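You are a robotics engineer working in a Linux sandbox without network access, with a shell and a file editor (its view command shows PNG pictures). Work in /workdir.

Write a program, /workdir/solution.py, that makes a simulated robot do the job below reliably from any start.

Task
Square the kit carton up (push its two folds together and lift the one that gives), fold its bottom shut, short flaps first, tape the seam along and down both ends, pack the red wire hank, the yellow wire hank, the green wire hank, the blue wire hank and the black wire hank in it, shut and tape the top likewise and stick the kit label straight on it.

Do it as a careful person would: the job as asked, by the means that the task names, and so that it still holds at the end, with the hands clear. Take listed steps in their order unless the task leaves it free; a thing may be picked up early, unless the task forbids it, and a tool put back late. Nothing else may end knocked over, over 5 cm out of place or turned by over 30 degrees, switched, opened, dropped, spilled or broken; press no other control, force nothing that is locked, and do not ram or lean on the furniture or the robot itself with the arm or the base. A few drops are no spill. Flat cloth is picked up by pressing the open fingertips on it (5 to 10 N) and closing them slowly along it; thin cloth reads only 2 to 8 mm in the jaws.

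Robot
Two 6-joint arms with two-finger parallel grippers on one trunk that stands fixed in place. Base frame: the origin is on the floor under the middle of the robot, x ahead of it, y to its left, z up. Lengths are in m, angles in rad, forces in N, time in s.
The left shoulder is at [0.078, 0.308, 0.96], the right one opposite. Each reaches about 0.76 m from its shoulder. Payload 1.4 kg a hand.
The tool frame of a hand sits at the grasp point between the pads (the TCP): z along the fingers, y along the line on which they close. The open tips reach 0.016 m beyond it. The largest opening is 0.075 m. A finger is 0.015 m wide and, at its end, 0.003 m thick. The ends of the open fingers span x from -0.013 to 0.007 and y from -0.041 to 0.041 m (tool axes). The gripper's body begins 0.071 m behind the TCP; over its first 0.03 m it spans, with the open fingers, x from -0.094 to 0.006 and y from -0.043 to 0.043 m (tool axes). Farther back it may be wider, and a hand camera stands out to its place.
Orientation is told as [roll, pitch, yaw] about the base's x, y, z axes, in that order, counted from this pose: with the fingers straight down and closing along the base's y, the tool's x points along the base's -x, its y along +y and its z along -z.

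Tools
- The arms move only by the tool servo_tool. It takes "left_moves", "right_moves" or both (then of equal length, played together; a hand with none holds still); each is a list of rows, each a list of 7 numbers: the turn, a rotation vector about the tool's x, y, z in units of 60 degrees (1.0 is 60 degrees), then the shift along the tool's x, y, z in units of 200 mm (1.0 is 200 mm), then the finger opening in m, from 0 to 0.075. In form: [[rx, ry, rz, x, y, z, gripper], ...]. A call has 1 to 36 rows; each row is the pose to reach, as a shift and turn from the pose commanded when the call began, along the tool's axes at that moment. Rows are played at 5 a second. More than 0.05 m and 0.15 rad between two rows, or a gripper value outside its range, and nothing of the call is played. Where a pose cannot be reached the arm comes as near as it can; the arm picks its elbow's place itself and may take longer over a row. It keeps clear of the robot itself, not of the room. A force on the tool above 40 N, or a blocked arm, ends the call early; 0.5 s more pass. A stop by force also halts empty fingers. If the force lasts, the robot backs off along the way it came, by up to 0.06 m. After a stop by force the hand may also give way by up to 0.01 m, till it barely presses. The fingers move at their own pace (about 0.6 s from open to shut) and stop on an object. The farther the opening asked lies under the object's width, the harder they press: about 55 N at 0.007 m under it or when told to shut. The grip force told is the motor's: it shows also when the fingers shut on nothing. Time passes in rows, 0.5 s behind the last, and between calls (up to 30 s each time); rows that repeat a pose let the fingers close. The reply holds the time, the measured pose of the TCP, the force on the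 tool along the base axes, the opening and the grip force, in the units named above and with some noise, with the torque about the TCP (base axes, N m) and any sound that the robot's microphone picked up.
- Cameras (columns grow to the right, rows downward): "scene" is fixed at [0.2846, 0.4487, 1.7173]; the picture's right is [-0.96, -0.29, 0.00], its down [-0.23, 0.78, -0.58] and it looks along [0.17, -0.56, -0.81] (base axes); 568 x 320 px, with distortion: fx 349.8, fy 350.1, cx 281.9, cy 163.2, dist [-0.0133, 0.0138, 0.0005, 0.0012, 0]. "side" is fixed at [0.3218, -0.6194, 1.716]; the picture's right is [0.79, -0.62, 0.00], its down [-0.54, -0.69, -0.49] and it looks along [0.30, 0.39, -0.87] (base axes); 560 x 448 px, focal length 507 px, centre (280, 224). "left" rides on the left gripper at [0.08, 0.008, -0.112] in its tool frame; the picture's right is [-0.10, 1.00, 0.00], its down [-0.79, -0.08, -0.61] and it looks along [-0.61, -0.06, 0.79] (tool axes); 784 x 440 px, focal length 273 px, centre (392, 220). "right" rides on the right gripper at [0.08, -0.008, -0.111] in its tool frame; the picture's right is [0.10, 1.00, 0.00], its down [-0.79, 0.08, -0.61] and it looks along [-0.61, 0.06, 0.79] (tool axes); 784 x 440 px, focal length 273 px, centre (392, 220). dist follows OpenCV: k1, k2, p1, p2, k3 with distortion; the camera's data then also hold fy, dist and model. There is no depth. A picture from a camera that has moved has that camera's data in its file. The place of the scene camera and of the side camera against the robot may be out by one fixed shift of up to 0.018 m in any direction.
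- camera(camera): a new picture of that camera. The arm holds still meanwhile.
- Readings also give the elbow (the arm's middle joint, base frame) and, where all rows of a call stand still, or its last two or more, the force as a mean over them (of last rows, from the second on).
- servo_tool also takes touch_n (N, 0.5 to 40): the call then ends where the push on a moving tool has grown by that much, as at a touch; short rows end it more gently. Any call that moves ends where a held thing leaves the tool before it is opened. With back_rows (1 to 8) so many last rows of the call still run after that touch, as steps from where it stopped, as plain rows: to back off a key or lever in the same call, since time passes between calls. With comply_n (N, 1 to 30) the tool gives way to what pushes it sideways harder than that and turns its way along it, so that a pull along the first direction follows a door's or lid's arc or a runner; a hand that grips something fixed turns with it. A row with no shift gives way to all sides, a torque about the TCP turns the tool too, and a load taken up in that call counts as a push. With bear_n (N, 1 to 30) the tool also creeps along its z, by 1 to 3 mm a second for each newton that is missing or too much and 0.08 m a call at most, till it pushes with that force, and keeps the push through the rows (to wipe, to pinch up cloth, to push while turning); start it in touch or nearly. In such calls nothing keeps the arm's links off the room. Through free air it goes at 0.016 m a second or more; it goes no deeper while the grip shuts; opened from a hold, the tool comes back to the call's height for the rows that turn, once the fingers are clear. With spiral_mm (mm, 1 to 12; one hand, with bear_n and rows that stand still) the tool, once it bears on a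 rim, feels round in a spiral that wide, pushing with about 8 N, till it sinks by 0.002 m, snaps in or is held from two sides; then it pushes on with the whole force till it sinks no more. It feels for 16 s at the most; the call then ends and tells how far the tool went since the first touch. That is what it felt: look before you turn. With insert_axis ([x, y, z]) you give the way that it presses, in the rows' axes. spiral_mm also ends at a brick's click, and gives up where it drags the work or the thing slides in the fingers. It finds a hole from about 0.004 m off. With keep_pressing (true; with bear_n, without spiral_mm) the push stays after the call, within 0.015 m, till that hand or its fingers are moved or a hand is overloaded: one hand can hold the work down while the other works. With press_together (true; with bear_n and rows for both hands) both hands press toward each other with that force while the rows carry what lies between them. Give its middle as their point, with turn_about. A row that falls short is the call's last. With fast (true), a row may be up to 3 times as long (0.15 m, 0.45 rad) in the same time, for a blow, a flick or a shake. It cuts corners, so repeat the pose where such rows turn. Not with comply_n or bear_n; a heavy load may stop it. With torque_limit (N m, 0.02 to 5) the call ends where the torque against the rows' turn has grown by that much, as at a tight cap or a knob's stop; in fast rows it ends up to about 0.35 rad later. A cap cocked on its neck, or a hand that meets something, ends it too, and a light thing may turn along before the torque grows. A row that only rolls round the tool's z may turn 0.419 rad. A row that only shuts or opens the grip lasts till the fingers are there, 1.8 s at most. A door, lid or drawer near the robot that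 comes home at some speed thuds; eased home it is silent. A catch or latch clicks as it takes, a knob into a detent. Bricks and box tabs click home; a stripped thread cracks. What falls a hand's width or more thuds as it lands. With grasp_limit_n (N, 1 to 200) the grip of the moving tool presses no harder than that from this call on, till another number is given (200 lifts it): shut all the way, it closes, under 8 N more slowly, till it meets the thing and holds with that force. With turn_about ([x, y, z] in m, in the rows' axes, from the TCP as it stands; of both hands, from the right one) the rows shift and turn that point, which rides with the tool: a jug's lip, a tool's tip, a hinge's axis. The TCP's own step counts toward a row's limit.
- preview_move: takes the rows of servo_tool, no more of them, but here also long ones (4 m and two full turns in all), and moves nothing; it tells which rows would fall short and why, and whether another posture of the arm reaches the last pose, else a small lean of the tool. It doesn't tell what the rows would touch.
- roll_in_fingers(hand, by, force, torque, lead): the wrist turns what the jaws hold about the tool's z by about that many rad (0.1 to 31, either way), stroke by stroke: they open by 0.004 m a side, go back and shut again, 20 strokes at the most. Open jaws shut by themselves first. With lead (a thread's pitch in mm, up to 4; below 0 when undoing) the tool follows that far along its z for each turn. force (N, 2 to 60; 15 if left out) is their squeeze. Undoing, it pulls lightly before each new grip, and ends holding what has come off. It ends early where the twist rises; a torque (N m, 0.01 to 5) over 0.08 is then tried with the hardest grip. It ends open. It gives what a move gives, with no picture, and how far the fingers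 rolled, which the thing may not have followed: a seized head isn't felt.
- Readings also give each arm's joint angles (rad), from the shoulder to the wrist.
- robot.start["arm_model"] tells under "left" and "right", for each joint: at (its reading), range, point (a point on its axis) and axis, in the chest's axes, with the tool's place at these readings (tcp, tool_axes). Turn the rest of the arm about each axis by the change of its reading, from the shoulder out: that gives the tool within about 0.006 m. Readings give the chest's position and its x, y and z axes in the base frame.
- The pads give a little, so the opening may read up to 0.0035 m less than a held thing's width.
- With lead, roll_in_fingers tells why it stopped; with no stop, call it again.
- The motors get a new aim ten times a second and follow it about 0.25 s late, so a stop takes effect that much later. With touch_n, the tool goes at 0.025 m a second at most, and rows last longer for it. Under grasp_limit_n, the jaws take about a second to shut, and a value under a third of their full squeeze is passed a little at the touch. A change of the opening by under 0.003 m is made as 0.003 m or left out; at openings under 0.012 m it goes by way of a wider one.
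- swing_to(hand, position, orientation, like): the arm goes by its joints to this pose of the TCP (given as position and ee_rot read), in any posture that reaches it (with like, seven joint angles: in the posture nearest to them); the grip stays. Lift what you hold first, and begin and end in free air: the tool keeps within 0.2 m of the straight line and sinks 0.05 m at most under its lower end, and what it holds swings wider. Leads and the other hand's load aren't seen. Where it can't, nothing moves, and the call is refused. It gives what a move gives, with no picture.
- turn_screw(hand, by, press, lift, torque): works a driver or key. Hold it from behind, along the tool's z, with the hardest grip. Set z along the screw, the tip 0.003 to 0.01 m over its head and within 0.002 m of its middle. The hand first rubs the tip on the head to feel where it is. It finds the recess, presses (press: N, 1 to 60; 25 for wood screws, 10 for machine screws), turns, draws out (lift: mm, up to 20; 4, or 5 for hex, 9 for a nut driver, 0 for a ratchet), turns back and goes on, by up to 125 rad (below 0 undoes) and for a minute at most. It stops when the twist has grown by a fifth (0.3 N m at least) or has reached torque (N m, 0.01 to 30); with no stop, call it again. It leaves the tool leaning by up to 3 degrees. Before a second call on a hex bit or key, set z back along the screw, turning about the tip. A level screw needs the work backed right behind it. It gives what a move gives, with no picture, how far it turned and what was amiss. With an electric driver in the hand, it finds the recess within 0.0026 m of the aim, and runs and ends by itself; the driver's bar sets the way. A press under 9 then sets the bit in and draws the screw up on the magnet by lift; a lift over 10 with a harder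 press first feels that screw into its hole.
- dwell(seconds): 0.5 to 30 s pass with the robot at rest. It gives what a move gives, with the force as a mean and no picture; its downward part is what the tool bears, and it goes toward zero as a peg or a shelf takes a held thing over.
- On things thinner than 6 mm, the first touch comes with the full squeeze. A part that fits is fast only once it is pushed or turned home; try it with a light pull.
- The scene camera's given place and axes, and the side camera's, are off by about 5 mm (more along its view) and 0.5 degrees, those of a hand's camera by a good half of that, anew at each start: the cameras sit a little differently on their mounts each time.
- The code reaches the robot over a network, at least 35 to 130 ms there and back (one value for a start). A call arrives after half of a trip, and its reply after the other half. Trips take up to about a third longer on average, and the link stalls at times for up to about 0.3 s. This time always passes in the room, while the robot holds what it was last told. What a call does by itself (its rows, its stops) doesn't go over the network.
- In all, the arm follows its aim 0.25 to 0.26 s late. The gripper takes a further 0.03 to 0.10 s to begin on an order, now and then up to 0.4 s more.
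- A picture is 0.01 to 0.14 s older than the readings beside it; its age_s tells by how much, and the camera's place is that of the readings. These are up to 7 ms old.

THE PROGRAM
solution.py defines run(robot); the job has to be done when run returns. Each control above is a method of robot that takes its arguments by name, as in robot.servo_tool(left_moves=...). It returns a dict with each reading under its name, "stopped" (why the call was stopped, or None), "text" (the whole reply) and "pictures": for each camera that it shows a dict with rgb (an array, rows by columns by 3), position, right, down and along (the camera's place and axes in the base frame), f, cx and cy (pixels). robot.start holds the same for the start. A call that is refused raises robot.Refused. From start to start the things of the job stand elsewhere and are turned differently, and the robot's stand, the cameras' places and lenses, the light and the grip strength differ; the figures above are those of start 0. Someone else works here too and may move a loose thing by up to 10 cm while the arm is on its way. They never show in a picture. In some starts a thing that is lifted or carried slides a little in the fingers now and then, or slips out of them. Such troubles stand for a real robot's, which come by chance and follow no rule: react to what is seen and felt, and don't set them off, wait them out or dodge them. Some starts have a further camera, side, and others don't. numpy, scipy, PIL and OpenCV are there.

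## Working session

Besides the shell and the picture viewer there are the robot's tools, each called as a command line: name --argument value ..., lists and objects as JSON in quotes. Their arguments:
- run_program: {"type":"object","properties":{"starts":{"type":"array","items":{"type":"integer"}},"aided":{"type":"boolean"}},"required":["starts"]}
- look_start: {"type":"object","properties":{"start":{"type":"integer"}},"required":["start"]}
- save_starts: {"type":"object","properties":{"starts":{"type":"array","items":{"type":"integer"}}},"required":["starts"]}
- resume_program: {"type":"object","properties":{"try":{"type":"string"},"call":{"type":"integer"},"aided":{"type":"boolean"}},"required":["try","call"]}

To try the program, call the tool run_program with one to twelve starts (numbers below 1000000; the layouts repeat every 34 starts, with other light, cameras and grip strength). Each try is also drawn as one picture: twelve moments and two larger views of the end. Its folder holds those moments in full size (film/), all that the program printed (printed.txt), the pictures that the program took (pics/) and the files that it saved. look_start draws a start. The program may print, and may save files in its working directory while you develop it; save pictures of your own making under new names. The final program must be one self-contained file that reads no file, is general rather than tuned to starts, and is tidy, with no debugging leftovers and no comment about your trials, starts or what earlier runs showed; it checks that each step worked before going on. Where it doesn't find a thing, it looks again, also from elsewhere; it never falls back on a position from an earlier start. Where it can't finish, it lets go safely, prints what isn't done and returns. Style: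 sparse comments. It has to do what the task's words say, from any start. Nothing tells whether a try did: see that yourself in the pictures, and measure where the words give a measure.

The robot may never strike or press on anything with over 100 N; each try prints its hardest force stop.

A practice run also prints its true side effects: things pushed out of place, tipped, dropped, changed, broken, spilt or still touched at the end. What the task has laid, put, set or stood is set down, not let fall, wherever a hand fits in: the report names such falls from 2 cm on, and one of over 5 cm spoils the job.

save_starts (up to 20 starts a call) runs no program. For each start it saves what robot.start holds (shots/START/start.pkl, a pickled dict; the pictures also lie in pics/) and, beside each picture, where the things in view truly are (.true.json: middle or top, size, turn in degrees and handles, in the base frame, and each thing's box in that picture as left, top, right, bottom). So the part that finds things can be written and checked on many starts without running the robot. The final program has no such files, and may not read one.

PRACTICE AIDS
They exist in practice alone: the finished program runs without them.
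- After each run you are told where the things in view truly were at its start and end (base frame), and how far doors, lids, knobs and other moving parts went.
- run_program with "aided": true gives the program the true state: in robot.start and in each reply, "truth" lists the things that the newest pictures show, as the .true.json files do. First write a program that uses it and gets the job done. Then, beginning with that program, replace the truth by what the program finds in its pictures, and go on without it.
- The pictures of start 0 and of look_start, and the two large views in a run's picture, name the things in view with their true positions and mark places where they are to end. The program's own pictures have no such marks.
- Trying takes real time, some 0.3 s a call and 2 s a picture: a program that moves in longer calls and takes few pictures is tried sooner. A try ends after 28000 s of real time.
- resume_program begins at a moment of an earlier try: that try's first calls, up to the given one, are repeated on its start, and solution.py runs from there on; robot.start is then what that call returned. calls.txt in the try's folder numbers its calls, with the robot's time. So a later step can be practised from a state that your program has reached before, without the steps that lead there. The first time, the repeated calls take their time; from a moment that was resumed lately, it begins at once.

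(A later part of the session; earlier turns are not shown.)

```bash
cd /workdir; ls dev; wc -l dev/*.py; cat dev/kin.py dev/motion.py
```

```text
__pycache__
ba_gun.py
crop.py
devrun.py
dry.py
dry0.sh
fit.py
geo.py
gunx.py
harness.py
job.py
jq.py
kin.py
lay.py
lg.sh
ls.py
mk.sh
motion.py
ortho.py
sheet.py
t1.py
t2.py
t3.py
t4.py
t5.py
t6.py
t7.py
t8.py
   38 dev/ba_gun.py
   16 dev/crop.py
   37 dev/devrun.py
   46 dev/dry.py
   24 dev/fit.py
   54 dev/geo.py
   12 dev/gunx.py
  115 dev/harness.py
  387 dev/job.py
   15 dev/jq.py
  119 dev/kin.py
   25 dev/lay.py
   11 dev/ls.py
  185 dev/motion.py
   22 dev/ortho.py
   26 dev/sheet.py
   12 dev/t1.py
   11 dev/t2.py
   10 dev/t3.py
   29 dev/t4.py
   14 dev/t5.py
   17 dev/t6.py
   11 dev/t7.py
   28 dev/t8.py
 1264 total
import numpy as np
from scipy.spatial.transform import Rotation

X, Y, Z = np.eye(3)
DOWN = np.diag([-1.0, 1.0, -1.0])
TABLE = 0.74
SIDES = {'left': 1, 'right': -1}
UPPER, FORE, FORE_BEND, WRIST = 0.264, 0.25224, 0.24017, 0.074
WRIST_TO_TCP = np.array([0.044, 0.0, 0.1663])
Q_LOW = np.array([-2.58, -1.536, 0.035, -1.536, -1.536, -2.06])
Q_HIGH = np.array([2.58, 2.059, 3.054, 1.536, 1.536, 2.06])


def vec(*a):
    return np.array(a, float)


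def norm(v):
    return float(np.linalg.norm(v))


def unit(v):
    return np.asarray(v, float) / (norm(v) + 1e-12)


def wrap(a):
    return (a + np.pi) % (2 * np.pi) - np.pi


def turn(axis, angle):
    x, y, z = unit(axis)
    k = np.array([[0, -z, y], [z, 0, -x], [-y, x, 0]])
    return np.eye(3) + np.sin(angle) * k + (1 - np.cos(angle)) * k @ k


def exp_rot(rv):
    return turn(rv, norm(rv))


def log_rot(R):
    return Rotation.from_matrix(R).as_rotvec()


def from_rpy(rpy):
    return Rotation.from_euler('xyz', rpy).as_matrix() @ DOWN


def to_rpy(R):
    return Rotation.from_matrix(R @ DOWN).as_euler('xyz')


def tool_axes(z, y=None, x=None):
    z = unit(z)
    if y is None:
        y = np.cross(z, x)
    y = unit(y - z * np.dot(y, z))
    return np.column_stack([np.cross(y, z), y, z])


def joints_read(side, reading):
    q = np.delete(np.array(reading, float), 2)
    q[4] -= np.pi / 2
    return q * vec(-1, 1, 1, 1, -1, -1) if side == 'left' else q


def joints_told(side, q):
    q = q * vec(-1, 1, 1, 1, -1, -1) if side == 'left' else np.array(q)
    q[4] += np.pi / 2
    return np.insert(q, 2, 0.0).tolist()


def chain(side, q):
    """Shoulder, elbow, two wrist points, the TCP and the tool's axes."""
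    out = vec(np.cos(q[0]), np.sin(q[0]), 0)
    pts = [vec(0.06, 0.3 * SIDES[side], 0.96) + 0.02 * out]
    pitch = q[1] + q[2] + q[3]
    for length, a in ((UPPER, q[1]), (FORE, q[1] + q[2] - FORE_BEND), (WRIST, pitch)):
        pts.append(pts[-1] + length * (np.sin(a) * out + np.cos(a) * Z))
    R = turn(Z, q[0]) @ turn(Y, pitch) @ turn(X, q[4]) @ turn(Z, q[5])
    return pts + [pts[-1] + R @ WRIST_TO_TCP], R


def ik(side, p, R):
    """Joint angles and their least distance from a limit (below 0: out of reach)."""
    w = p - R @ WRIST_TO_TCP - vec(0.06, 0.3 * SIDES[side], 0.96)
    yaw = np.arctan2(w[1], w[0])
    M = turn(Z, -yaw) @ R
    pitch = np.arctan2(M[0, 2], M[2, 2]) % (2 * np.pi)
    r = np.hypot(w[0], w[1]) - 0.02 - WRIST * np.sin(pitch)
    h = w[2] - WRIST * np.cos(pitch)
    d = np.hypot(r, h)
    bend = np.arccos(np.clip((d * d - UPPER ** 2 - FORE ** 2) / (2 * UPPER * FORE), -1, 1))
    q1 = np.arctan2(r, h) - np.arctan2(FORE * np.sin(bend), UPPER + FORE * np.cos(bend))
    q2 = bend + FORE_BEND
    q = vec(yaw, q1, q2, wrap(pitch - q1 - q2), -np.arcsin(np.clip(M[1, 2], -1, 1)),
            np.arctan2(M[1, 0], M[1, 1]))
    return q, min((q - Q_LOW).min(), (Q_HIGH - q).min(), 8 * (UPPER + FORE - d))


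def eased(side, p, R, most=0.45, spare=0.03):
    """R, pitched outward just as far as the arm needs to reach p."""
    across = np.cross(Z, p - vec(0.06, 0.3 * SIDES[side], 0))
    best, best_margin = R, ik(side, p, R)[1]
    for angle in np.arange(0.02, most, 0.02):
        if best_margin >= spare:
            break
        pitched = turn(across, -angle) @ R
        margin = ik(side, p, pitched)[1]
        if margin > best_margin + 0.005:
            best, best_margin = pitched, margin
    return best


def jacobian(side, q):
    pts, R = chain(side, q)
    across = vec(-np.sin(q[0]), np.cos(q[0]), 0)
    axes = [Z, across, across, across, (R @ turn(Z, -q[5]))[:, 0], R[:, 2]]
    pivots = [vec(0.06, 0.3 * SIDES[side], 0), *pts[:4], pts[3]]
    return np.array([[*np.cross(a, pts[4] - c), *a] for a, c in zip(axes, pivots)]).T
from kin import *

DRY_FRICTION = vec(0.006, -0.004, 0.019, 0.020, 0.0175, 0.017)
LOAD_FRICTION = vec(0, 0.08, 0, 0.09, 0.07, 0)
BIAS = vec(0, -0.001, -0.004, 0, 0, 0)
STIFFNESS = vec(80, 80, 80, 10, 10, 10)
OPEN = 0.075


class Failed(Exception):
    pass


class Hand:
    """One arm: its goal (p, R, g), the joint command that makes up for friction and load, and the readings."""

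    def __init__(self, side, reply):
        self.side = side
        self.g = OPEN
        self.weight = None
        self.read(reply)
        self.resync()
        self.exact = True

    def read(self, reply):
        s = self.side
        self.pos = np.array(reply[s + '_position'], float)
        self.rot = from_rpy(reply[s + '_ee_rot'])
        self.q = ik(s, self.pos, self.rot)[0]
        self.force = np.array(reply.get(s + '_mean force', reply[s + '_wrist_force']), float)
        self.opening = reply[s + '_opening']

    def resync(self):
        self.p, self.R = self.pos, self.rot
        self.goal, self.command = self.q.copy(), self.q.copy()
        self.slack, self.push = np.zeros((2, 6))
        self.exact = False

    def friction(self, q):
        """How far each joint stays behind its command."""
        middle = chain(self.side, q)[1] @ vec(-0.034, 0, -0.106)
        levers = jacobian(self.side, q).T @ np.r_[Z, np.cross(middle, Z)]
        return DRY_FRICTION + LOAD_FRICTION * np.abs(levers) * (1.2 if self.weight else 1)

    def sag(self, q, push=None):
        """Joint offsets that carry what the hand holds and give a push at the TCP."""
        wrench = np.zeros(6)
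        if self.weight:
            newtons, centre = self.weight
            wrench += np.r_[newtons * Z, np.cross(chain(self.side, q)[1] @ centre, newtons * Z)]
        if push is not None:
            wrench[:len(push)] += push
        return jacobian(self.side, q).T @ wrench / STIFFNESS + BIAS


def blend(a, b, t):
    return (a[0] + (b[0] - a[0]) * t, a[1] @ exp_rot(log_rot(a[1].T @ b[1]) * t), b[2], a[3] + (b[3] - a[3]) * t)


def tcp(side, q):
    pts, R = chain(side, q)
    return pts[4], R


class Rig:
    def __init__(self, robot):
        self.robot = robot
        self.left, self.right = Hand('left', robot.start), Hand('right', robot.start)

    def call(self, name, **args):
        reply = getattr(self.robot, name)(**args)
        if 'left_position' in reply:
            self.left.read(reply)
            self.right.read(reply)
        return reply

    def picture(self, camera):
        return self.call('camera', camera=camera)['pictures'][camera]

    def play(self, plans, **options):
        """plans: {hand: [(joint command, opening), ...]}. True if all of it was played."""
        rows = {h: [] for h in plans}
        last = {h: h.command for h in plans}
        for i in range(len(next(iter(plans.values())))):
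            aim = {h: np.clip(plan[i][0], Q_LOW + 0.01, Q_HIGH - 0.01) for h, plan in plans.items()}
            ends = [(tcp(h.side, last[h]), tcp(h.side, aim[h])) for h in plans]
            n = int(max(max(norm(b[0] - a[0]) / 0.046, norm(log_rot(a[1].T @ b[1])) / 0.14) for a, b in ends)) + 1
            for h in plans:
                rows[h] += [(last[h] + (aim[h] - last[h]) * (k + 1) / n, plans[h][i][1]) for k in range(n)]
            last = aim
        total = len(next(iter(rows.values())))
        size = int(np.ceil(total / np.ceil(total / 36)))
        for first in range(0, total, size):
            moves = {}
            for h in plans:
                p0, R0 = tcp(h.side, h.command)
                poses = [(*tcp(h.side, q), g) for q, g in rows[h][first:first + size]]
                moves[h.side + '_moves'] = [[*(log_rot(R0.T @ R) * 3 / np.pi).tolist(), *(R0.T @ (p - p0) * 5).tolist(),
                                             float(g)] for p, R, g in poses]
            reply = self.call('servo_tool', **moves, **options)
            for h in plans:
                h.command, h.g = rows[h][first:first + size][-1]
            if reply['stopped'] or 'out of reach' in reply['text']:
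                for h in plans:
                    h.resync()
                    if not reply['stopped']:
                        self.swing(h, h.pos, h.rot)
                return False
        return True

    def move(self, paths, step=0.03, swing=0.12, hold=1, push=None, **options):
        """paths: {hand: [(p, R, g[, push]), ...]}, played together; None keeps a value."""
        poses = {h: [(h.p, h.R, h.g, h.push)] for h in paths}
        for i in range(max(map(len, paths.values()))):
            legs = {}
            for h, path in paths.items():
                a = poses[h][-1]
                b = path[i] if i < len(path) else a
                force = b[3] if len(b) > 3 else (push or {}).get(h)
                wrench = np.zeros(6) if force is None else np.r_[force, np.zeros(6 - len(force))]
                legs[h] = a, (*(old if new is None else new for old, new in zip(a[:3], b)), wrench)
            n = max(max(norm(b[0] - a[0]) / step, norm(log_rot(a[1].T @ b[1])) / swing) for a, b in legs.values())
            n = max(1, int(np.ceil(n - 1e-6)))
            for h, (a, b) in legs.items():
                poses[h] += [blend(a, b, (k + 1) / n) for k in range(n)]
        poses = {h: [(p, eased(h.side, p, R), *rest) for p, R, *rest in v] for h, v in poses.items()}
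        solved = {h: [ik(h.side, *pose[:2]) for pose in v[1:]] for h, v in poses.items()}
        for h, v in solved.items():
            worst = int(np.argmin([margin for q, margin in v]))
            if v[worst][1] < -0.03:
                raise Failed(f'the {h.side} hand cannot reach {poses[h][worst + 1][0].round(3)} {v[worst][0].round(2)}')
        plans = {}
        for h, v in solved.items():
            plans[h] = []
            for (q, margin), (p, R, g, wrench) in zip(v, poses[h][1:]):
                friction = h.friction(q)
                h.slack = np.clip(h.slack + 6 * (q - h.goal), -friction, friction)
                h.goal, h.p, h.R, h.push = q, p, R, wrench
                plans[h].append((q + h.slack + h.sag(q, wrench), g))
            plans[h] += plans[h][-1:] * hold
        return self.play(plans, **options)

    def travel(self, paths, **options):
        """Like move, but by the joints from waypoint to waypoint, which keeps them within their ranges."""
        dense = {h: [] for h in paths}
        last = {h: (h.p, h.R) for h in paths}
        for i in range(max(map(len, paths.values()))):
            legs = {}
            for h, path in paths.items():
                p, R, g = path[min(i, len(path) - 1)][:3]
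                p, R = last[h][0] if p is None else p, last[h][1] if R is None else R
                legs[h] = ik(h.side, *last[h])[0], ik(h.side, p, eased(h.side, p, R))[0], g
                last[h] = tcp(h.side, legs[h][1])
            ends = [(tcp(h.side, a), tcp(h.side, b), np.abs(b - a).max()) for h, (a, b, g) in legs.items()]
            n = int(max(max(norm(b[0] - a[0]) / 0.034, norm(log_rot(a[1].T @ b[1])) / 0.11, q / 0.2) for a, b, q in ends)) + 1
            for h, (a, b, g) in legs.items():
                dense[h] += [(*tcp(h.side, a + (b - a) * (k + 1) / n), g) for k in range(n)]
        return self.move(dense, step=0.045, swing=0.14, **options)

    def go(self, hand, p=None, R=None, g=None, push=None, **options):
        return self.move({hand: [(None if p is None else np.array(p, float), R, g)]}, push={hand: push}, **options)

    def settle(self, *hands, tol=0.003, tries=2):
        """In free air, correct the command till the readings meet the goal."""
        for h in hands:
            if not h.exact:
                self.swing(h, h.p, h.R)
        for _ in range(tries):
            plans = {}
            for h in hands:
                if norm(h.pos - h.p) > tol or norm(log_rot(h.rot.T @ h.R)) > 8 * tol:
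                    miss, friction = h.goal - h.q, 0.9 * h.friction(h.goal)
                    lag = h.command - h.q - h.sag(h.goal)
                    h.slack = np.where(miss > 0.003, np.maximum(lag, friction), np.where(miss < -0.003, np.minimum(lag, -friction), h.slack))
                    plans[h] = [(h.goal + h.slack + h.sag(h.goal), h.g)] * 2
            if not plans:
                return
            self.play(plans)

    def swing(self, hand, p, R):
        reply = self.call('swing_to', hand=hand.side, position=[float(v) for v in p], orientation=to_rpy(R).tolist())
        hand.resync()
        if not reply['stopped']:
            hand.p, hand.R, hand.exact = np.array(p, float), R, True
            hand.goal = hand.command = ik(hand.side, hand.p, R)[0]
```

```bash
cd /workdir; cat dev/job.py
```

```text
from motion import *

LONG, WIDE, HIGH, FLAP, BOARD = 0.2, 0.14, 0.091, 0.07, 0.0035
TIP = vec(-0.003, 0, 0.016)
rad = np.radians
ROLLER, GRIP = vec(0.105, -0.062, 0.028), vec(-0.095, -0.026, 0.026)
GUN_HAND = tool_axes(vec(np.sin(rad(40)), 0, -np.cos(rad(40))), y=Y)


def az(degrees):
    return vec(np.cos(rad(degrees)), np.sin(rad(degrees)), 0)


def leaning(toward, degrees):
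    """Finger direction: down, tipped toward a level direction."""
    return toward * np.sin(rad(degrees)) - Z * np.cos(rad(degrees))


def tip(p, R, g=None, push=None, finger=0):
    """Waypoint with the fingertips' middle at p, or the tip of the finger on that side of the tool's y."""
    return p - R @ (TIP + finger * (g or 0) / 2 * Y), R, g, push


def tip_of(hand, finger=0):
    return hand.pos + hand.rot @ (TIP + finger * hand.opening / 2 * Y)


def hand_points(g):
    """Points on the fingers, the gripper's body and the camera, in tool axes."""
    fingers = [(x, side * (g / 2 + 0.003 + 0.028 * k), 0.016 - 0.08 * k) for k in np.linspace(0, 1, 7) for side in (-1, 1)
               for x in np.linspace(0.006, -0.012 - 0.07 * k, 3)]
    body = [(x, y, z) for x in (-0.094, -0.044, 0.006) for y in (-0.043, 0, 0.043) for z in (-0.071, -0.1, -0.19)]
    camera = [(x, y, z) for x, z in ((0.035, -0.115), (0.065, -0.113), (0.097, -0.099), (0.112, -0.118)) for y in (-0.025, 0.025)]
    return np.array(fingers + body + camera)


def block(centre, top, along=X, half=(0, 0), radius=0.0):
    return np.array(centre[:2]), top, along[:2], np.array(half), radius


def clearance(points, blocks):
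    least = 1.0
    for centre, top, along, half, radius in blocks:
        d = np.abs((points[:, :2] - centre) @ np.array([along, (-along[1], along[0])]).T) - half
        side = np.hypot(*np.maximum(d, 0).T) + np.minimum(d.max(1), 0) - radius
        d = np.c_[side, points[:, 2] - top]
        least = min(least, (np.hypot(*np.maximum(d, 0).T) + np.minimum(d.max(1), 0)).min())
    return least


def outward(hand, p):
    return unit((p - vec(0.06, 0.3 * SIDES[hand.side], 0)) * (1, 1, 0))


class Job:
    def __init__(self, rig, eyes):
        self.rig, self.eyes = rig, eyes
        self.left, self.right = rig.left, rig.right

    def land(self, goals):
        """Lower the fingertips till they bear on what lies at about these points."""
        self.rig.move({h: [tip(p + 0.02 * Z, R, g)] for h, (p, R, g) in goals.items()})
        depth = {h: 0.002 for h in goals}
        while depth:
            self.rig.move({h: [tip(goals[h][0] - d * Z, *goals[h][1:])] for h, d in depth.items()}, step=0.004)
            depth = {h: d + 0.005 for h, d in depth.items() if h.pos[2] - h.p[2] < 0.006 and d < 0.014}

    def squeeze_open(self, g=0.011):
        """Push the folds together and lift the raised one. The rear finger on the table sets the height of the other."""
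        rig, L, R = self.rig, self.left, self.right
        c, u = self.eyes.flat()
        v = np.cross(Z, u)
        stop = tool_axes(leaning(u, 23) + 0.2 * v, y=-u) @ turn(Z, -0.1)
        ram = tool_axes(leaning(-u, 25) + 0.2 * v, y=-u) @ turn(Z, 0.1)
        a, b = c - 0.116 * u, c + (0.256 + g / 2) * u + 0.003 * Z
        if L.p[2] > TABLE + 0.1:
            rig.move({L: [tip(a + 0.1 * Z, stop, 0)], R: [tip(b + 0.1 * Z, ram, g)]})
        self.land({L: (a, stop, 0), R: (b, ram, g)})
        low, r0 = L.pos[2], R.pos
        span = lambda: (tip_of(R, 1) - tip_of(L)) @ u
        l0 = L.pos
        for _ in range(8):
            before = span()
            l0 = l0 + u * ((L.pos - l0) @ u + np.clip(before - 0.335, 0.006, 0.02))
            rig.move({L: [(l0, stop, 0, 4 * u - 3 * Z)], R: [(r0, ram, g, -4 * Z)]}, step=0.008)
            if before - span() < 0.003 and span() < 0.348:
                break
        l0, r0 = vec(*L.pos[:2], low), vec(*R.pos[:2], r0[2])
        fold, corner = tip_of(L), tip_of(R, 1)
        anchor = lambda force: (l0, stop, 0, force * u - 6 * Z)
        arc = lambda angle: WIDE * (np.cos(rad(angle)) * u + np.sin(rad(angle)) * Z - u)
        rig.move({L: [anchor(8)], R: [(r0, ram, g, -8 * u - 4 * Z)]})
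        flat = span()
        print('span', flat)
        for force, angle in ((15, 0), (20, 2), (21, 6), (20, 10), (14, 18), (8, 27)):
            rig.move({L: [anchor(force)], R: [(r0 + arc(angle), ram, g, -force * u)]})
            print('span', span())
            if span() < flat - 0.016 and angle < 3:
                break
        opened = angle > 20 and span() < flat - 0.011
        if opened:
            path = (40, 55, 70, 85, 70, 55, 42)
            rig.move({L: [anchor(2)] * 7, R: [(r0 + arc(t), ram, g, -u * (4 if t == 40 else 1)) for t in path]})
            self.held = u, corner - WIDE * u, anchor(1)
            return True
        rig.move({L: [anchor(5), anchor(0)], R: [(r0 + arc(min(angle, 5)), ram, g, -5 * u), (r0, ram, g)]}, step=0.015)
        rig.move({L: [(l0 - 0.008 * u + 0.01 * Z, stop, 0), (l0 - 0.015 * u + 0.03 * Z, stop, 0)],
                  R: [(r0 + 0.012 * u + 0.004 * Z, ram, g), (r0 + 0.025 * u + 0.03 * Z, ram, g)]}, step=0.01)
        return False

    def open_up(self):
        if not any(self.squeeze_open(g) for g in (0.011, 0.008, 0.014, 0.011, 0.005, 0.016)):
            raise Failed('the carton does not open')

    def break_creases(self):
        """Lay the tube over the other way, so that it springs back to square."""
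        rig, L, R = self.rig, self.left, self.right
        u, hinge, anchor = self.held
        v, g = np.cross(Z, u), 0.05
        corner = lambda t: vec(*hinge[:2], TABLE + 2 * BOARD) + WIDE * (np.cos(rad(t)) * u + np.sin(rad(t)) * Z)

        def cap(t, back, up=0.0, lean=30, push=None):
            return tip(corner(t) - back * u + up * Z, tool_axes(leaning(-u, lean) + 0.2 * v, y=-u), g, push, 1)
        l0, stop = anchor[:2]
        fold = l0 + stop @ TIP
        stop = turn(v, -rad(14)) @ stop
        rig.move({L: [tip(fold, stop, 0, -5 * Z)], R: [(R.p + 0.03 * u, None, None), cap(40, -0.01, 0.04), cap(40, 0.006, 0.035)]})
        rig.settle(R)
        rig.move({R: [cap(28, 0.02)]}, step=0.02)
        rig.move({R: [cap(32, 0.055), cap(42, 0.058), cap(55, 0.056), cap(70, 0.052), cap(85, 0.046, push=-2 * u),
                      cap(97, 0.044, push=-2 * u - 5 * Z), cap(99, 0.044, push=-13 * Z)]}, step=0.02)
        rig.move({L: [tip(fold - 0.02 * u + 0.015 * Z, stop), tip(fold - 0.1 * u + 0.16 * Z, stop), tip(fold - 0.2 * u + 0.2 * Z, stop)]})
        rig.move({R: [cap(110, 0.044, lean=25, push=-9 * Z), cap(120, 0.044, lean=15, push=-6 * Z)]}, step=0.02)
        rig.move({R: [cap(t, 0.044, lean=3, push=-3 * Z) for t in (130, 138)]}, step=0.02)
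        rig.call('dwell', seconds=8)
        rig.move({R: [cap(t, 0.044, lean=3, push=-3 * Z) for t in (130, 115, 100, 93)] + [cap(90, 0.044, 0.05, lean=3)]}, step=0.02)

    def stand_up(self, spot=vec(0.43, -0.14, 0)):
        """Take the lying tube by its upper near flap and set it down on its other end."""
        rig, R = self.rig, self.right
        c, u, wall = self.eyes.lying()
        v = np.cross(Z, u)
        level = tool_axes(v * np.cos(rad(25)) - u * np.sin(rad(25)), x=u)
        pitch = lambda a: turn(u, -rad(a)) @ level
        grip = c + (0.02 + WIDE * np.cos(rad(wall))) * u - 0.1 * v + 0.147 * Z
        back = -pitch(30)[:, 2]
        rig.move({R: [(R.p + 0.04 * Z, None, None), (grip + 0.05 * back + 0.08 * Z, pitch(60), 0.05), (grip + 0.05 * back, pitch(30), 0.05)]})
        rig.settle(R)
        rig.move({R: [(grip, None, None)]})
        rig.move({R: [(None, None, 0)]}, hold=4)
        top = spot + vec(0.07, -0.02, 0.96)
        self.eyes.note('scene')
        hang = turn(Z, -np.arctan2(v[1], v[0])) @ pitch(90)
        rig.move({R: [(grip + 0.06 * Z, pitch(45), 0), (top + 0.05 * Z, hang, 0), (top + 0.01 * Z, hang, 0)]})
        self.eyes.note('scene')
        rig.move({R: [(top, hang, 0)]}, step=0.005)
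        rig.move({R: [(None, None, 0.04)]}, hold=3)
        rig.move({R: [(top + 0.06 * Z, hang, 0.04)]})
        self.eyes.note('scene')

    def finger_on_flap(self, hand, c, across, half, angle, force=0.0, out=0.0, up=0.0, r=0.052):
        inward = -SIDES[hand.side] * across
        along = Z * np.cos(rad(angle)) + inward * np.sin(rad(angle))
        normal = inward * np.cos(rad(angle)) - Z * np.sin(rad(angle))
        ahead = np.cross(across, Z)
        R = tool_axes(leaning(inward, np.interp(angle, (93, 120, 150), (32, 15, 5))) + 0.28 * ahead, x=-ahead)
        return tip(c - (half + out) * inward + r * along - 0.005 * normal + up * Z, R, 0, force * normal)

    def fold_pair(self, c, across, half, most):
        rig, hands = self.rig, (self.left, self.right)
        on = lambda h, *a, **k: self.finger_on_flap(h, c, across, half, *a, **k)
        rig.move({h: [on(h, 0, out=0.03, up=0.07), on(h, 0, out=0.02)] for h in hands})
        rig.settle(*hands)
        rig.move({h: [on(h, 0), on(h, 15, 3)] + [on(h, a, 4) for a in np.linspace(30, most, 8)] for h in hands}, step=0.012)
        return on

    def fold_short(self, most=150, seconds=2):
        rig, hands = self.rig, (self.left, self.right)
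        c, across = self.eyes.upright()
        on = self.fold_pair(c, across, LONG / 2, most)
        self.eyes.note('scene')
        rig.call('dwell', seconds=seconds)
        rig.move({h: [on(h, 125), on(h, 100), on(h, 70, up=0.04)] for h in hands}, step=0.012)
        self.eyes.note('scene')

    def turn_box(self, spot=vec(0.45, -0.13, 0)):
        """Take the box by its far long flap and turn it so that its seam points ahead."""
        rig, L, R = self.rig, self.left, self.right
        c, along = self.eyes.upright()
        ahead = np.cross(along, Z)
        grip = c + (WIDE / 2 + 0.002) * ahead + 0.055 * Z
        hold = tool_axes(leaning(along, 20), x=-along)
        final = turn(Z, -np.arctan2(along[1], along[0])) @ hold
        end = vec(*spot[:2], grip[2]) - (WIDE / 2 + 0.002) * Y
        rig.move({L: [(L.p + 0.03 * Z, None, None), (vec(0.36, 0.15, 1.02), None, None)],
                  R: [(R.p + 0.05 * Z, None, None), (grip + 0.06 * Z, hold, 0.05)]})
        rig.move({R: [(grip, None, None)]})
        rig.move({R: [(None, None, 0)]}, hold=4)
        rig.move({R: [(grip + 0.008 * Z, None, None), (end + 0.008 * Z, final, None), (end, None, None)]})
        rig.move({R: [(None, None, 0.04)]}, hold=3)
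        rig.move({R: [(end + 0.05 * Z, None, None)]})

    def fold_long(self):
        rig, hands = self.rig, (self.left, self.right)
        c, across = self.eyes.upright()
        on = self.fold_pair(c + 0.003 * Z, across, WIDE / 2, 92)
        self.eyes.note('scene', 'left')
        self.on = c, across

    def bar(self, along, across, up=0.0, force=0.0, lean=55):
        """The shut left fingers, laid from the left onto the top of the box."""
        c, w = self.on
        s = np.cross(w, Z)
        return tip(c + along * s + across * w + up * Z, tool_axes(leaning(-w, lean) + 0.3 * s, x=-s), 0, -force * Z)

    def hold_flaps(self):
        rig, L, R = self.rig, self.left, self.right
        c, across = self.on
        self.on = vec(*c[:2], c[2] + 0.005), across
        rig.move({L: [self.bar(-0.005, 0.025, 0.008, 2, 40), self.bar(-0.05, 0.02, 0.008, 2), self.bar(-0.055, -0.015, 0.007, 2),
                      self.bar(-0.055, -0.015, 0, 10)]}, step=0.015)
        rig.move({R: [(R.p + 0.04 * Z - 0.03 * across, None, None), (R.p + 0.08 * Z - 0.12 * across, None, OPEN)]})
        self.eyes.note('scene', 'left')

    def take_gun(self):
        rig, R = self.rig, self.right
        o, G = self.eyes.gun()
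        self.rest = o + G @ GRIP, G @ GUN_HAND
        p, rot = self.rest
        rig.move({R: [(p + 0.12 * Z, rot, OPEN), (p + 0.06 * Z, rot, OPEN)]})
        rig.settle(R)
        rig.go(R, p, step=0.015)
        rig.go(R, g=0, hold=3)
        R.weight = 4.5, GUN_HAND.T @ (vec(-0.005, -0.01, 0.026) - GRIP)
        rig.go(R, p + 0.2 * Z)

    def put_gun_back(self):
        rig, R = self.rig, self.right
        p, rot = self.rest
        rig.travel({R: [(p + 0.24 * Z, rot, None), (p + 0.12 * Z, rot, None)]})
        rig.go(R, p + 0.02 * Z)
        rig.settle(R)
        rig.go(R, p - 0.002 * Z, step=0.005)
        R.weight = None
        rig.go(R, p, hold=2)
        rig.go(R, g=0.06, hold=3)
        rig.go(R, p + 0.12 * Z)

    def tip_over(self, x=0.42):
        """Hang the box between two fingertips, so that it swings onto its far end wall, and set it down."""
        rig, hands = self.rig, (self.left, self.right)
        c, across = self.eyes.upright()
        ahead = np.cross(across, Z)

        def through(*steps, **options):
            def pose(h, middle, gap=0.0, squeeze=0.0):
                inward = -SIDES[h.side] * across
                R = tool_axes(leaning(inward, 44) + 0.35 * ahead, x=-ahead)
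                return tip(middle - (WIDE / 2 + 0.004 + gap) * inward, R, 0, squeeze * inward)
            rig.move({h: [pose(h, *step) for step in steps] for h in hands}, **options)
            self.eyes.trace()
        start = vec(*c[:2], TABLE + 0.094) - 0.055 * ahead
        end = vec(x, c[1], TABLE + 0.17)
        through((start + 0.11 * Z, 0.05), (start, 0.02))
        rig.settle(*hands)
        through((start,), (start, 0, 8), step=0.006, hold=2)
        through((start + 0.05 * Z + 0.015 * ahead, 0, 8), step=0.012)
        through((start + 0.09 * Z + 0.025 * ahead, 0, 8), (start + 0.128 * Z + 0.025 * ahead, 0, 8), (end + 0.052 * Z, 0, 8), step=0.012, hold=3)
        through((end, 0, 8), step=0.008)
        through((end, 0, 1), (end, 0.025), (end + 0.09 * Z, 0.06), step=0.015)

    def set_upright(self, spot=vec(0.44, -0.15, 0)):
        """Take the box that lies on its end wall by the upper flap and stand it on its bottom."""
        rig, L, R = self.rig, self.left, self.right
        c, v = self.eyes.on_end()
        u = np.cross(v, Z)
        level = tool_axes(v * np.cos(rad(10)) - u * np.sin(rad(10)), x=u)
        pitch = lambda a: turn(u, -rad(a)) @ level
        grip = vec(*c[:2], TABLE + 0.205) + 0.01 * u - 0.097 * v
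        back = -pitch(25)[:, 2]
        rig.travel({L: [(vec(0.33, 0.25, 1.02), DOWN, OPEN)], R: [(grip + 0.05 * back + 0.06 * u + 0.04 * Z, pitch(40), 0.05)]})
        rig.move({R: [(grip + 0.05 * back, pitch(25), 0.05)]})
        rig.settle(R)
        rig.move({R: [(grip, None, None)]})
        rig.move({R: [(None, None, 0)]}, hold=4)
        self.eyes.note('scene')
        top = spot + vec(0, -0.102, TABLE + 0.147)
        hang = turn(Z, -np.arctan2(v[1], v[0]) - np.pi / 2) @ pitch(90)
        rig.move({R: [(grip + 0.05 * Z + 0.03 * v, pitch(45), 0), (grip + 0.04 * Z + 0.08 * v, pitch(80), 0)]})
        self.eyes.note('scene')
        rig.move({R: [(top + 0.08 * Z, hang, 0)]})
        self.eyes.note('scene')
        rig.move({R: [(top, hang, 0)]}, step=0.01)
        rig.move({R: [(None, None, 0.04)]}, hold=3)
        rig.move({R: [(top + 0.06 * Z, hang, 0.04)]})
        self.eyes.note('scene')

    def hank_grip(self, hand, p, blocks):
        """The hand's pose across a hank at p that keeps clearest of the blocks."""
        options = []
        for yaw in np.radians(np.arange(-105, 106, 15)):
            R = tool_axes(-Z, x=-turn(Z, yaw) @ outward(hand, p))
            at = vec(*p[:2], TABLE + 0.018)
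            R = eased(hand.side, at, R, most=0.78, spare=0.08)
            at[2] = TABLE + 0.004 - min(((hand_points(0.075) @ R.T)[:, 2]).min(), -0.008)
            if ik(hand.side, at, R)[1] > 0 and abs(R[2, 1]) < 0.13 and at[2] < TABLE + 0.024:
                at = vec(*p[:2], at[2]) - (at[2] - TABLE - 0.011) * R[:, 2] * (1, 1, 0) * 0.5 + 0.003 * R[:, 0] * (1, 1, 0)
                room = clearance(at + hand_points(0.075) @ R.T, blocks)
                options.append((min(room, 0.025) - 0.004 * abs(yaw), at, R))
        return max(options, key=lambda o: o[0]) if options else None

    def hover(self, hand, at, R, g=None):
        """Come from above to 6 cm short of that pose."""
        self.rig.travel({hand: [(vec(*hand.p[:2], max(hand.p[2], 0.96)), None, None), (vec(*(at - 0.15 * R[:, 2])[:2], 0.96), R, g)]})
        self.rig.move({hand: [(at - 0.06 * R[:, 2], R, g)]})
        self.rig.settle(hand)

    def withdraw(self, hand):
        at, R = hand.p, hand.R
        self.rig.move({hand: [(at + 0.02 * Z - 0.02 * R[:, 2], R, None), (vec(*(at - 0.15 * R[:, 2])[:2], 0.96), R, None)]})

    def take_hank(self, hand, p, blocks):
        rig = self.rig
        room, at, R = self.hank_grip(hand, p, blocks)
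        print('grip room', room)
        self.hover(hand, at, R, OPEN)
        rig.go(hand, at, step=0.015)
        rig.go(hand, g=0, hold=3)
        self.withdraw(hand)
        return hand.opening > 0.03

    def lay_hank(self, hand, p, blocks):
        room, at, R = self.hank_grip(hand, p, blocks)
        self.hover(hand, at, R)
        self.rig.go(hand, at + 0.003 * Z, step=0.012)
        self.rig.go(hand, g=hand.opening + 0.015, hold=2)
        self.withdraw(hand)

    def shift_hank(self, near, to):
        hanks = self.eyes.hanks()
        c, along = self.eyes.upright()
        p = min(hanks, key=lambda h: norm(h - near))
        blocks = [block(h, TABLE + 0.026, radius=0.026) for h in hanks if h is not p] + self.eyes.fixtures()
        blocks += [block(c, TABLE + 0.165, along, (0.104, 0.074))]
        self.take_hank(self.left, p, blocks)
        self.lay_hank(self.left, to, blocks)

    def put_in(self, hand, c, along, a, side, height):
        rig = self.rig
        across = side * np.cross(Z, along)
        slot = vec(*c[:2], TABLE + height) + a * along
        R = tool_axes(-Z + 0.04 * across + (0.1 + 3 * a) * along, x=across)
        up = lambda h: h * Z - h * 0.6 * R[:, 2] * (1, 1, 0)
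        way = [tip(slot + 0.01 * across + up(0.2 - height), R), tip(slot + 0.015 * across + up(0.135 - height), R),
               tip(slot + 0.033 * across + up(0.085 - height), R), tip(slot + 0.035 * across, R)]
        rig.travel({hand: way[:1]})
        rig.settle(hand)
        rig.move({hand: way[1:]}, step=0.015)
        self.eyes.note('scene')
        rig.go(hand, g=hand.opening + 0.009, hold=2)
        rig.move({hand: way[2::-1]}, step=0.025)

    def pack(self):
        L = self.left
        self.rig.travel({self.right: [(vec(0.3, -0.38, 1.02), DOWN, OPEN)]})
        for a, side, height in ((0.029, -1, 0.036), (-0.029, -1, 0.034), (0.029, 1, 0.036), (-0.029, 1, 0.034), (0, -1, 0.04))[:4]:
            c, along = self.eyes.upright()
            hanks = [h for h in self.eyes.hanks() if norm((h - c)[:2]) > 0.1]
            p = min(hanks, key=lambda h: norm(h - vec(0.06, 0.3, 0.75)))
            blocks = [block(h, TABLE + 0.026, radius=0.026) for h in hanks if h is not p] + self.eyes.fixtures()
            self.take_hank(L, p, blocks + [block(c, TABLE + 0.165, along, (0.104, 0.074))])
            self.put_in(L, c, -along, a, side, height)

    def carry_box(self, spot, yaw, hinge):
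        """Take the box by the flap at its right or far right end and set it down at that spot and turn."""
        rig, R = self.rig, self.right
        c, along = self.eyes.upright()
        grip = vec(*c[:2], hinge + 0.055) - (LONG / 2 + 0.002) * along
        hold = tool_axes(-Z, y=along)
        turning = turn(Z, rad(yaw) - np.arctan2(along[1], along[0]))
        end = vec(*spot[:2], grip[2]) - (LONG / 2 + 0.002) * az(yaw)
        rig.travel({R: [(grip + 0.06 * Z, hold, 0.05)]})
        rig.move({R: [(grip, None, None)]})
        rig.move({R: [(None, None, 0)]}, hold=4)
        rig.move({R: [(grip + 0.008 * Z, None, None), (end + 0.008 * Z, turning @ hold, None), (end, None, None)]})
        rig.move({R: [(None, None, 0.04)]}, hold=3)
        rig.move({R: [(end + 0.06 * Z, None, None)]})
```

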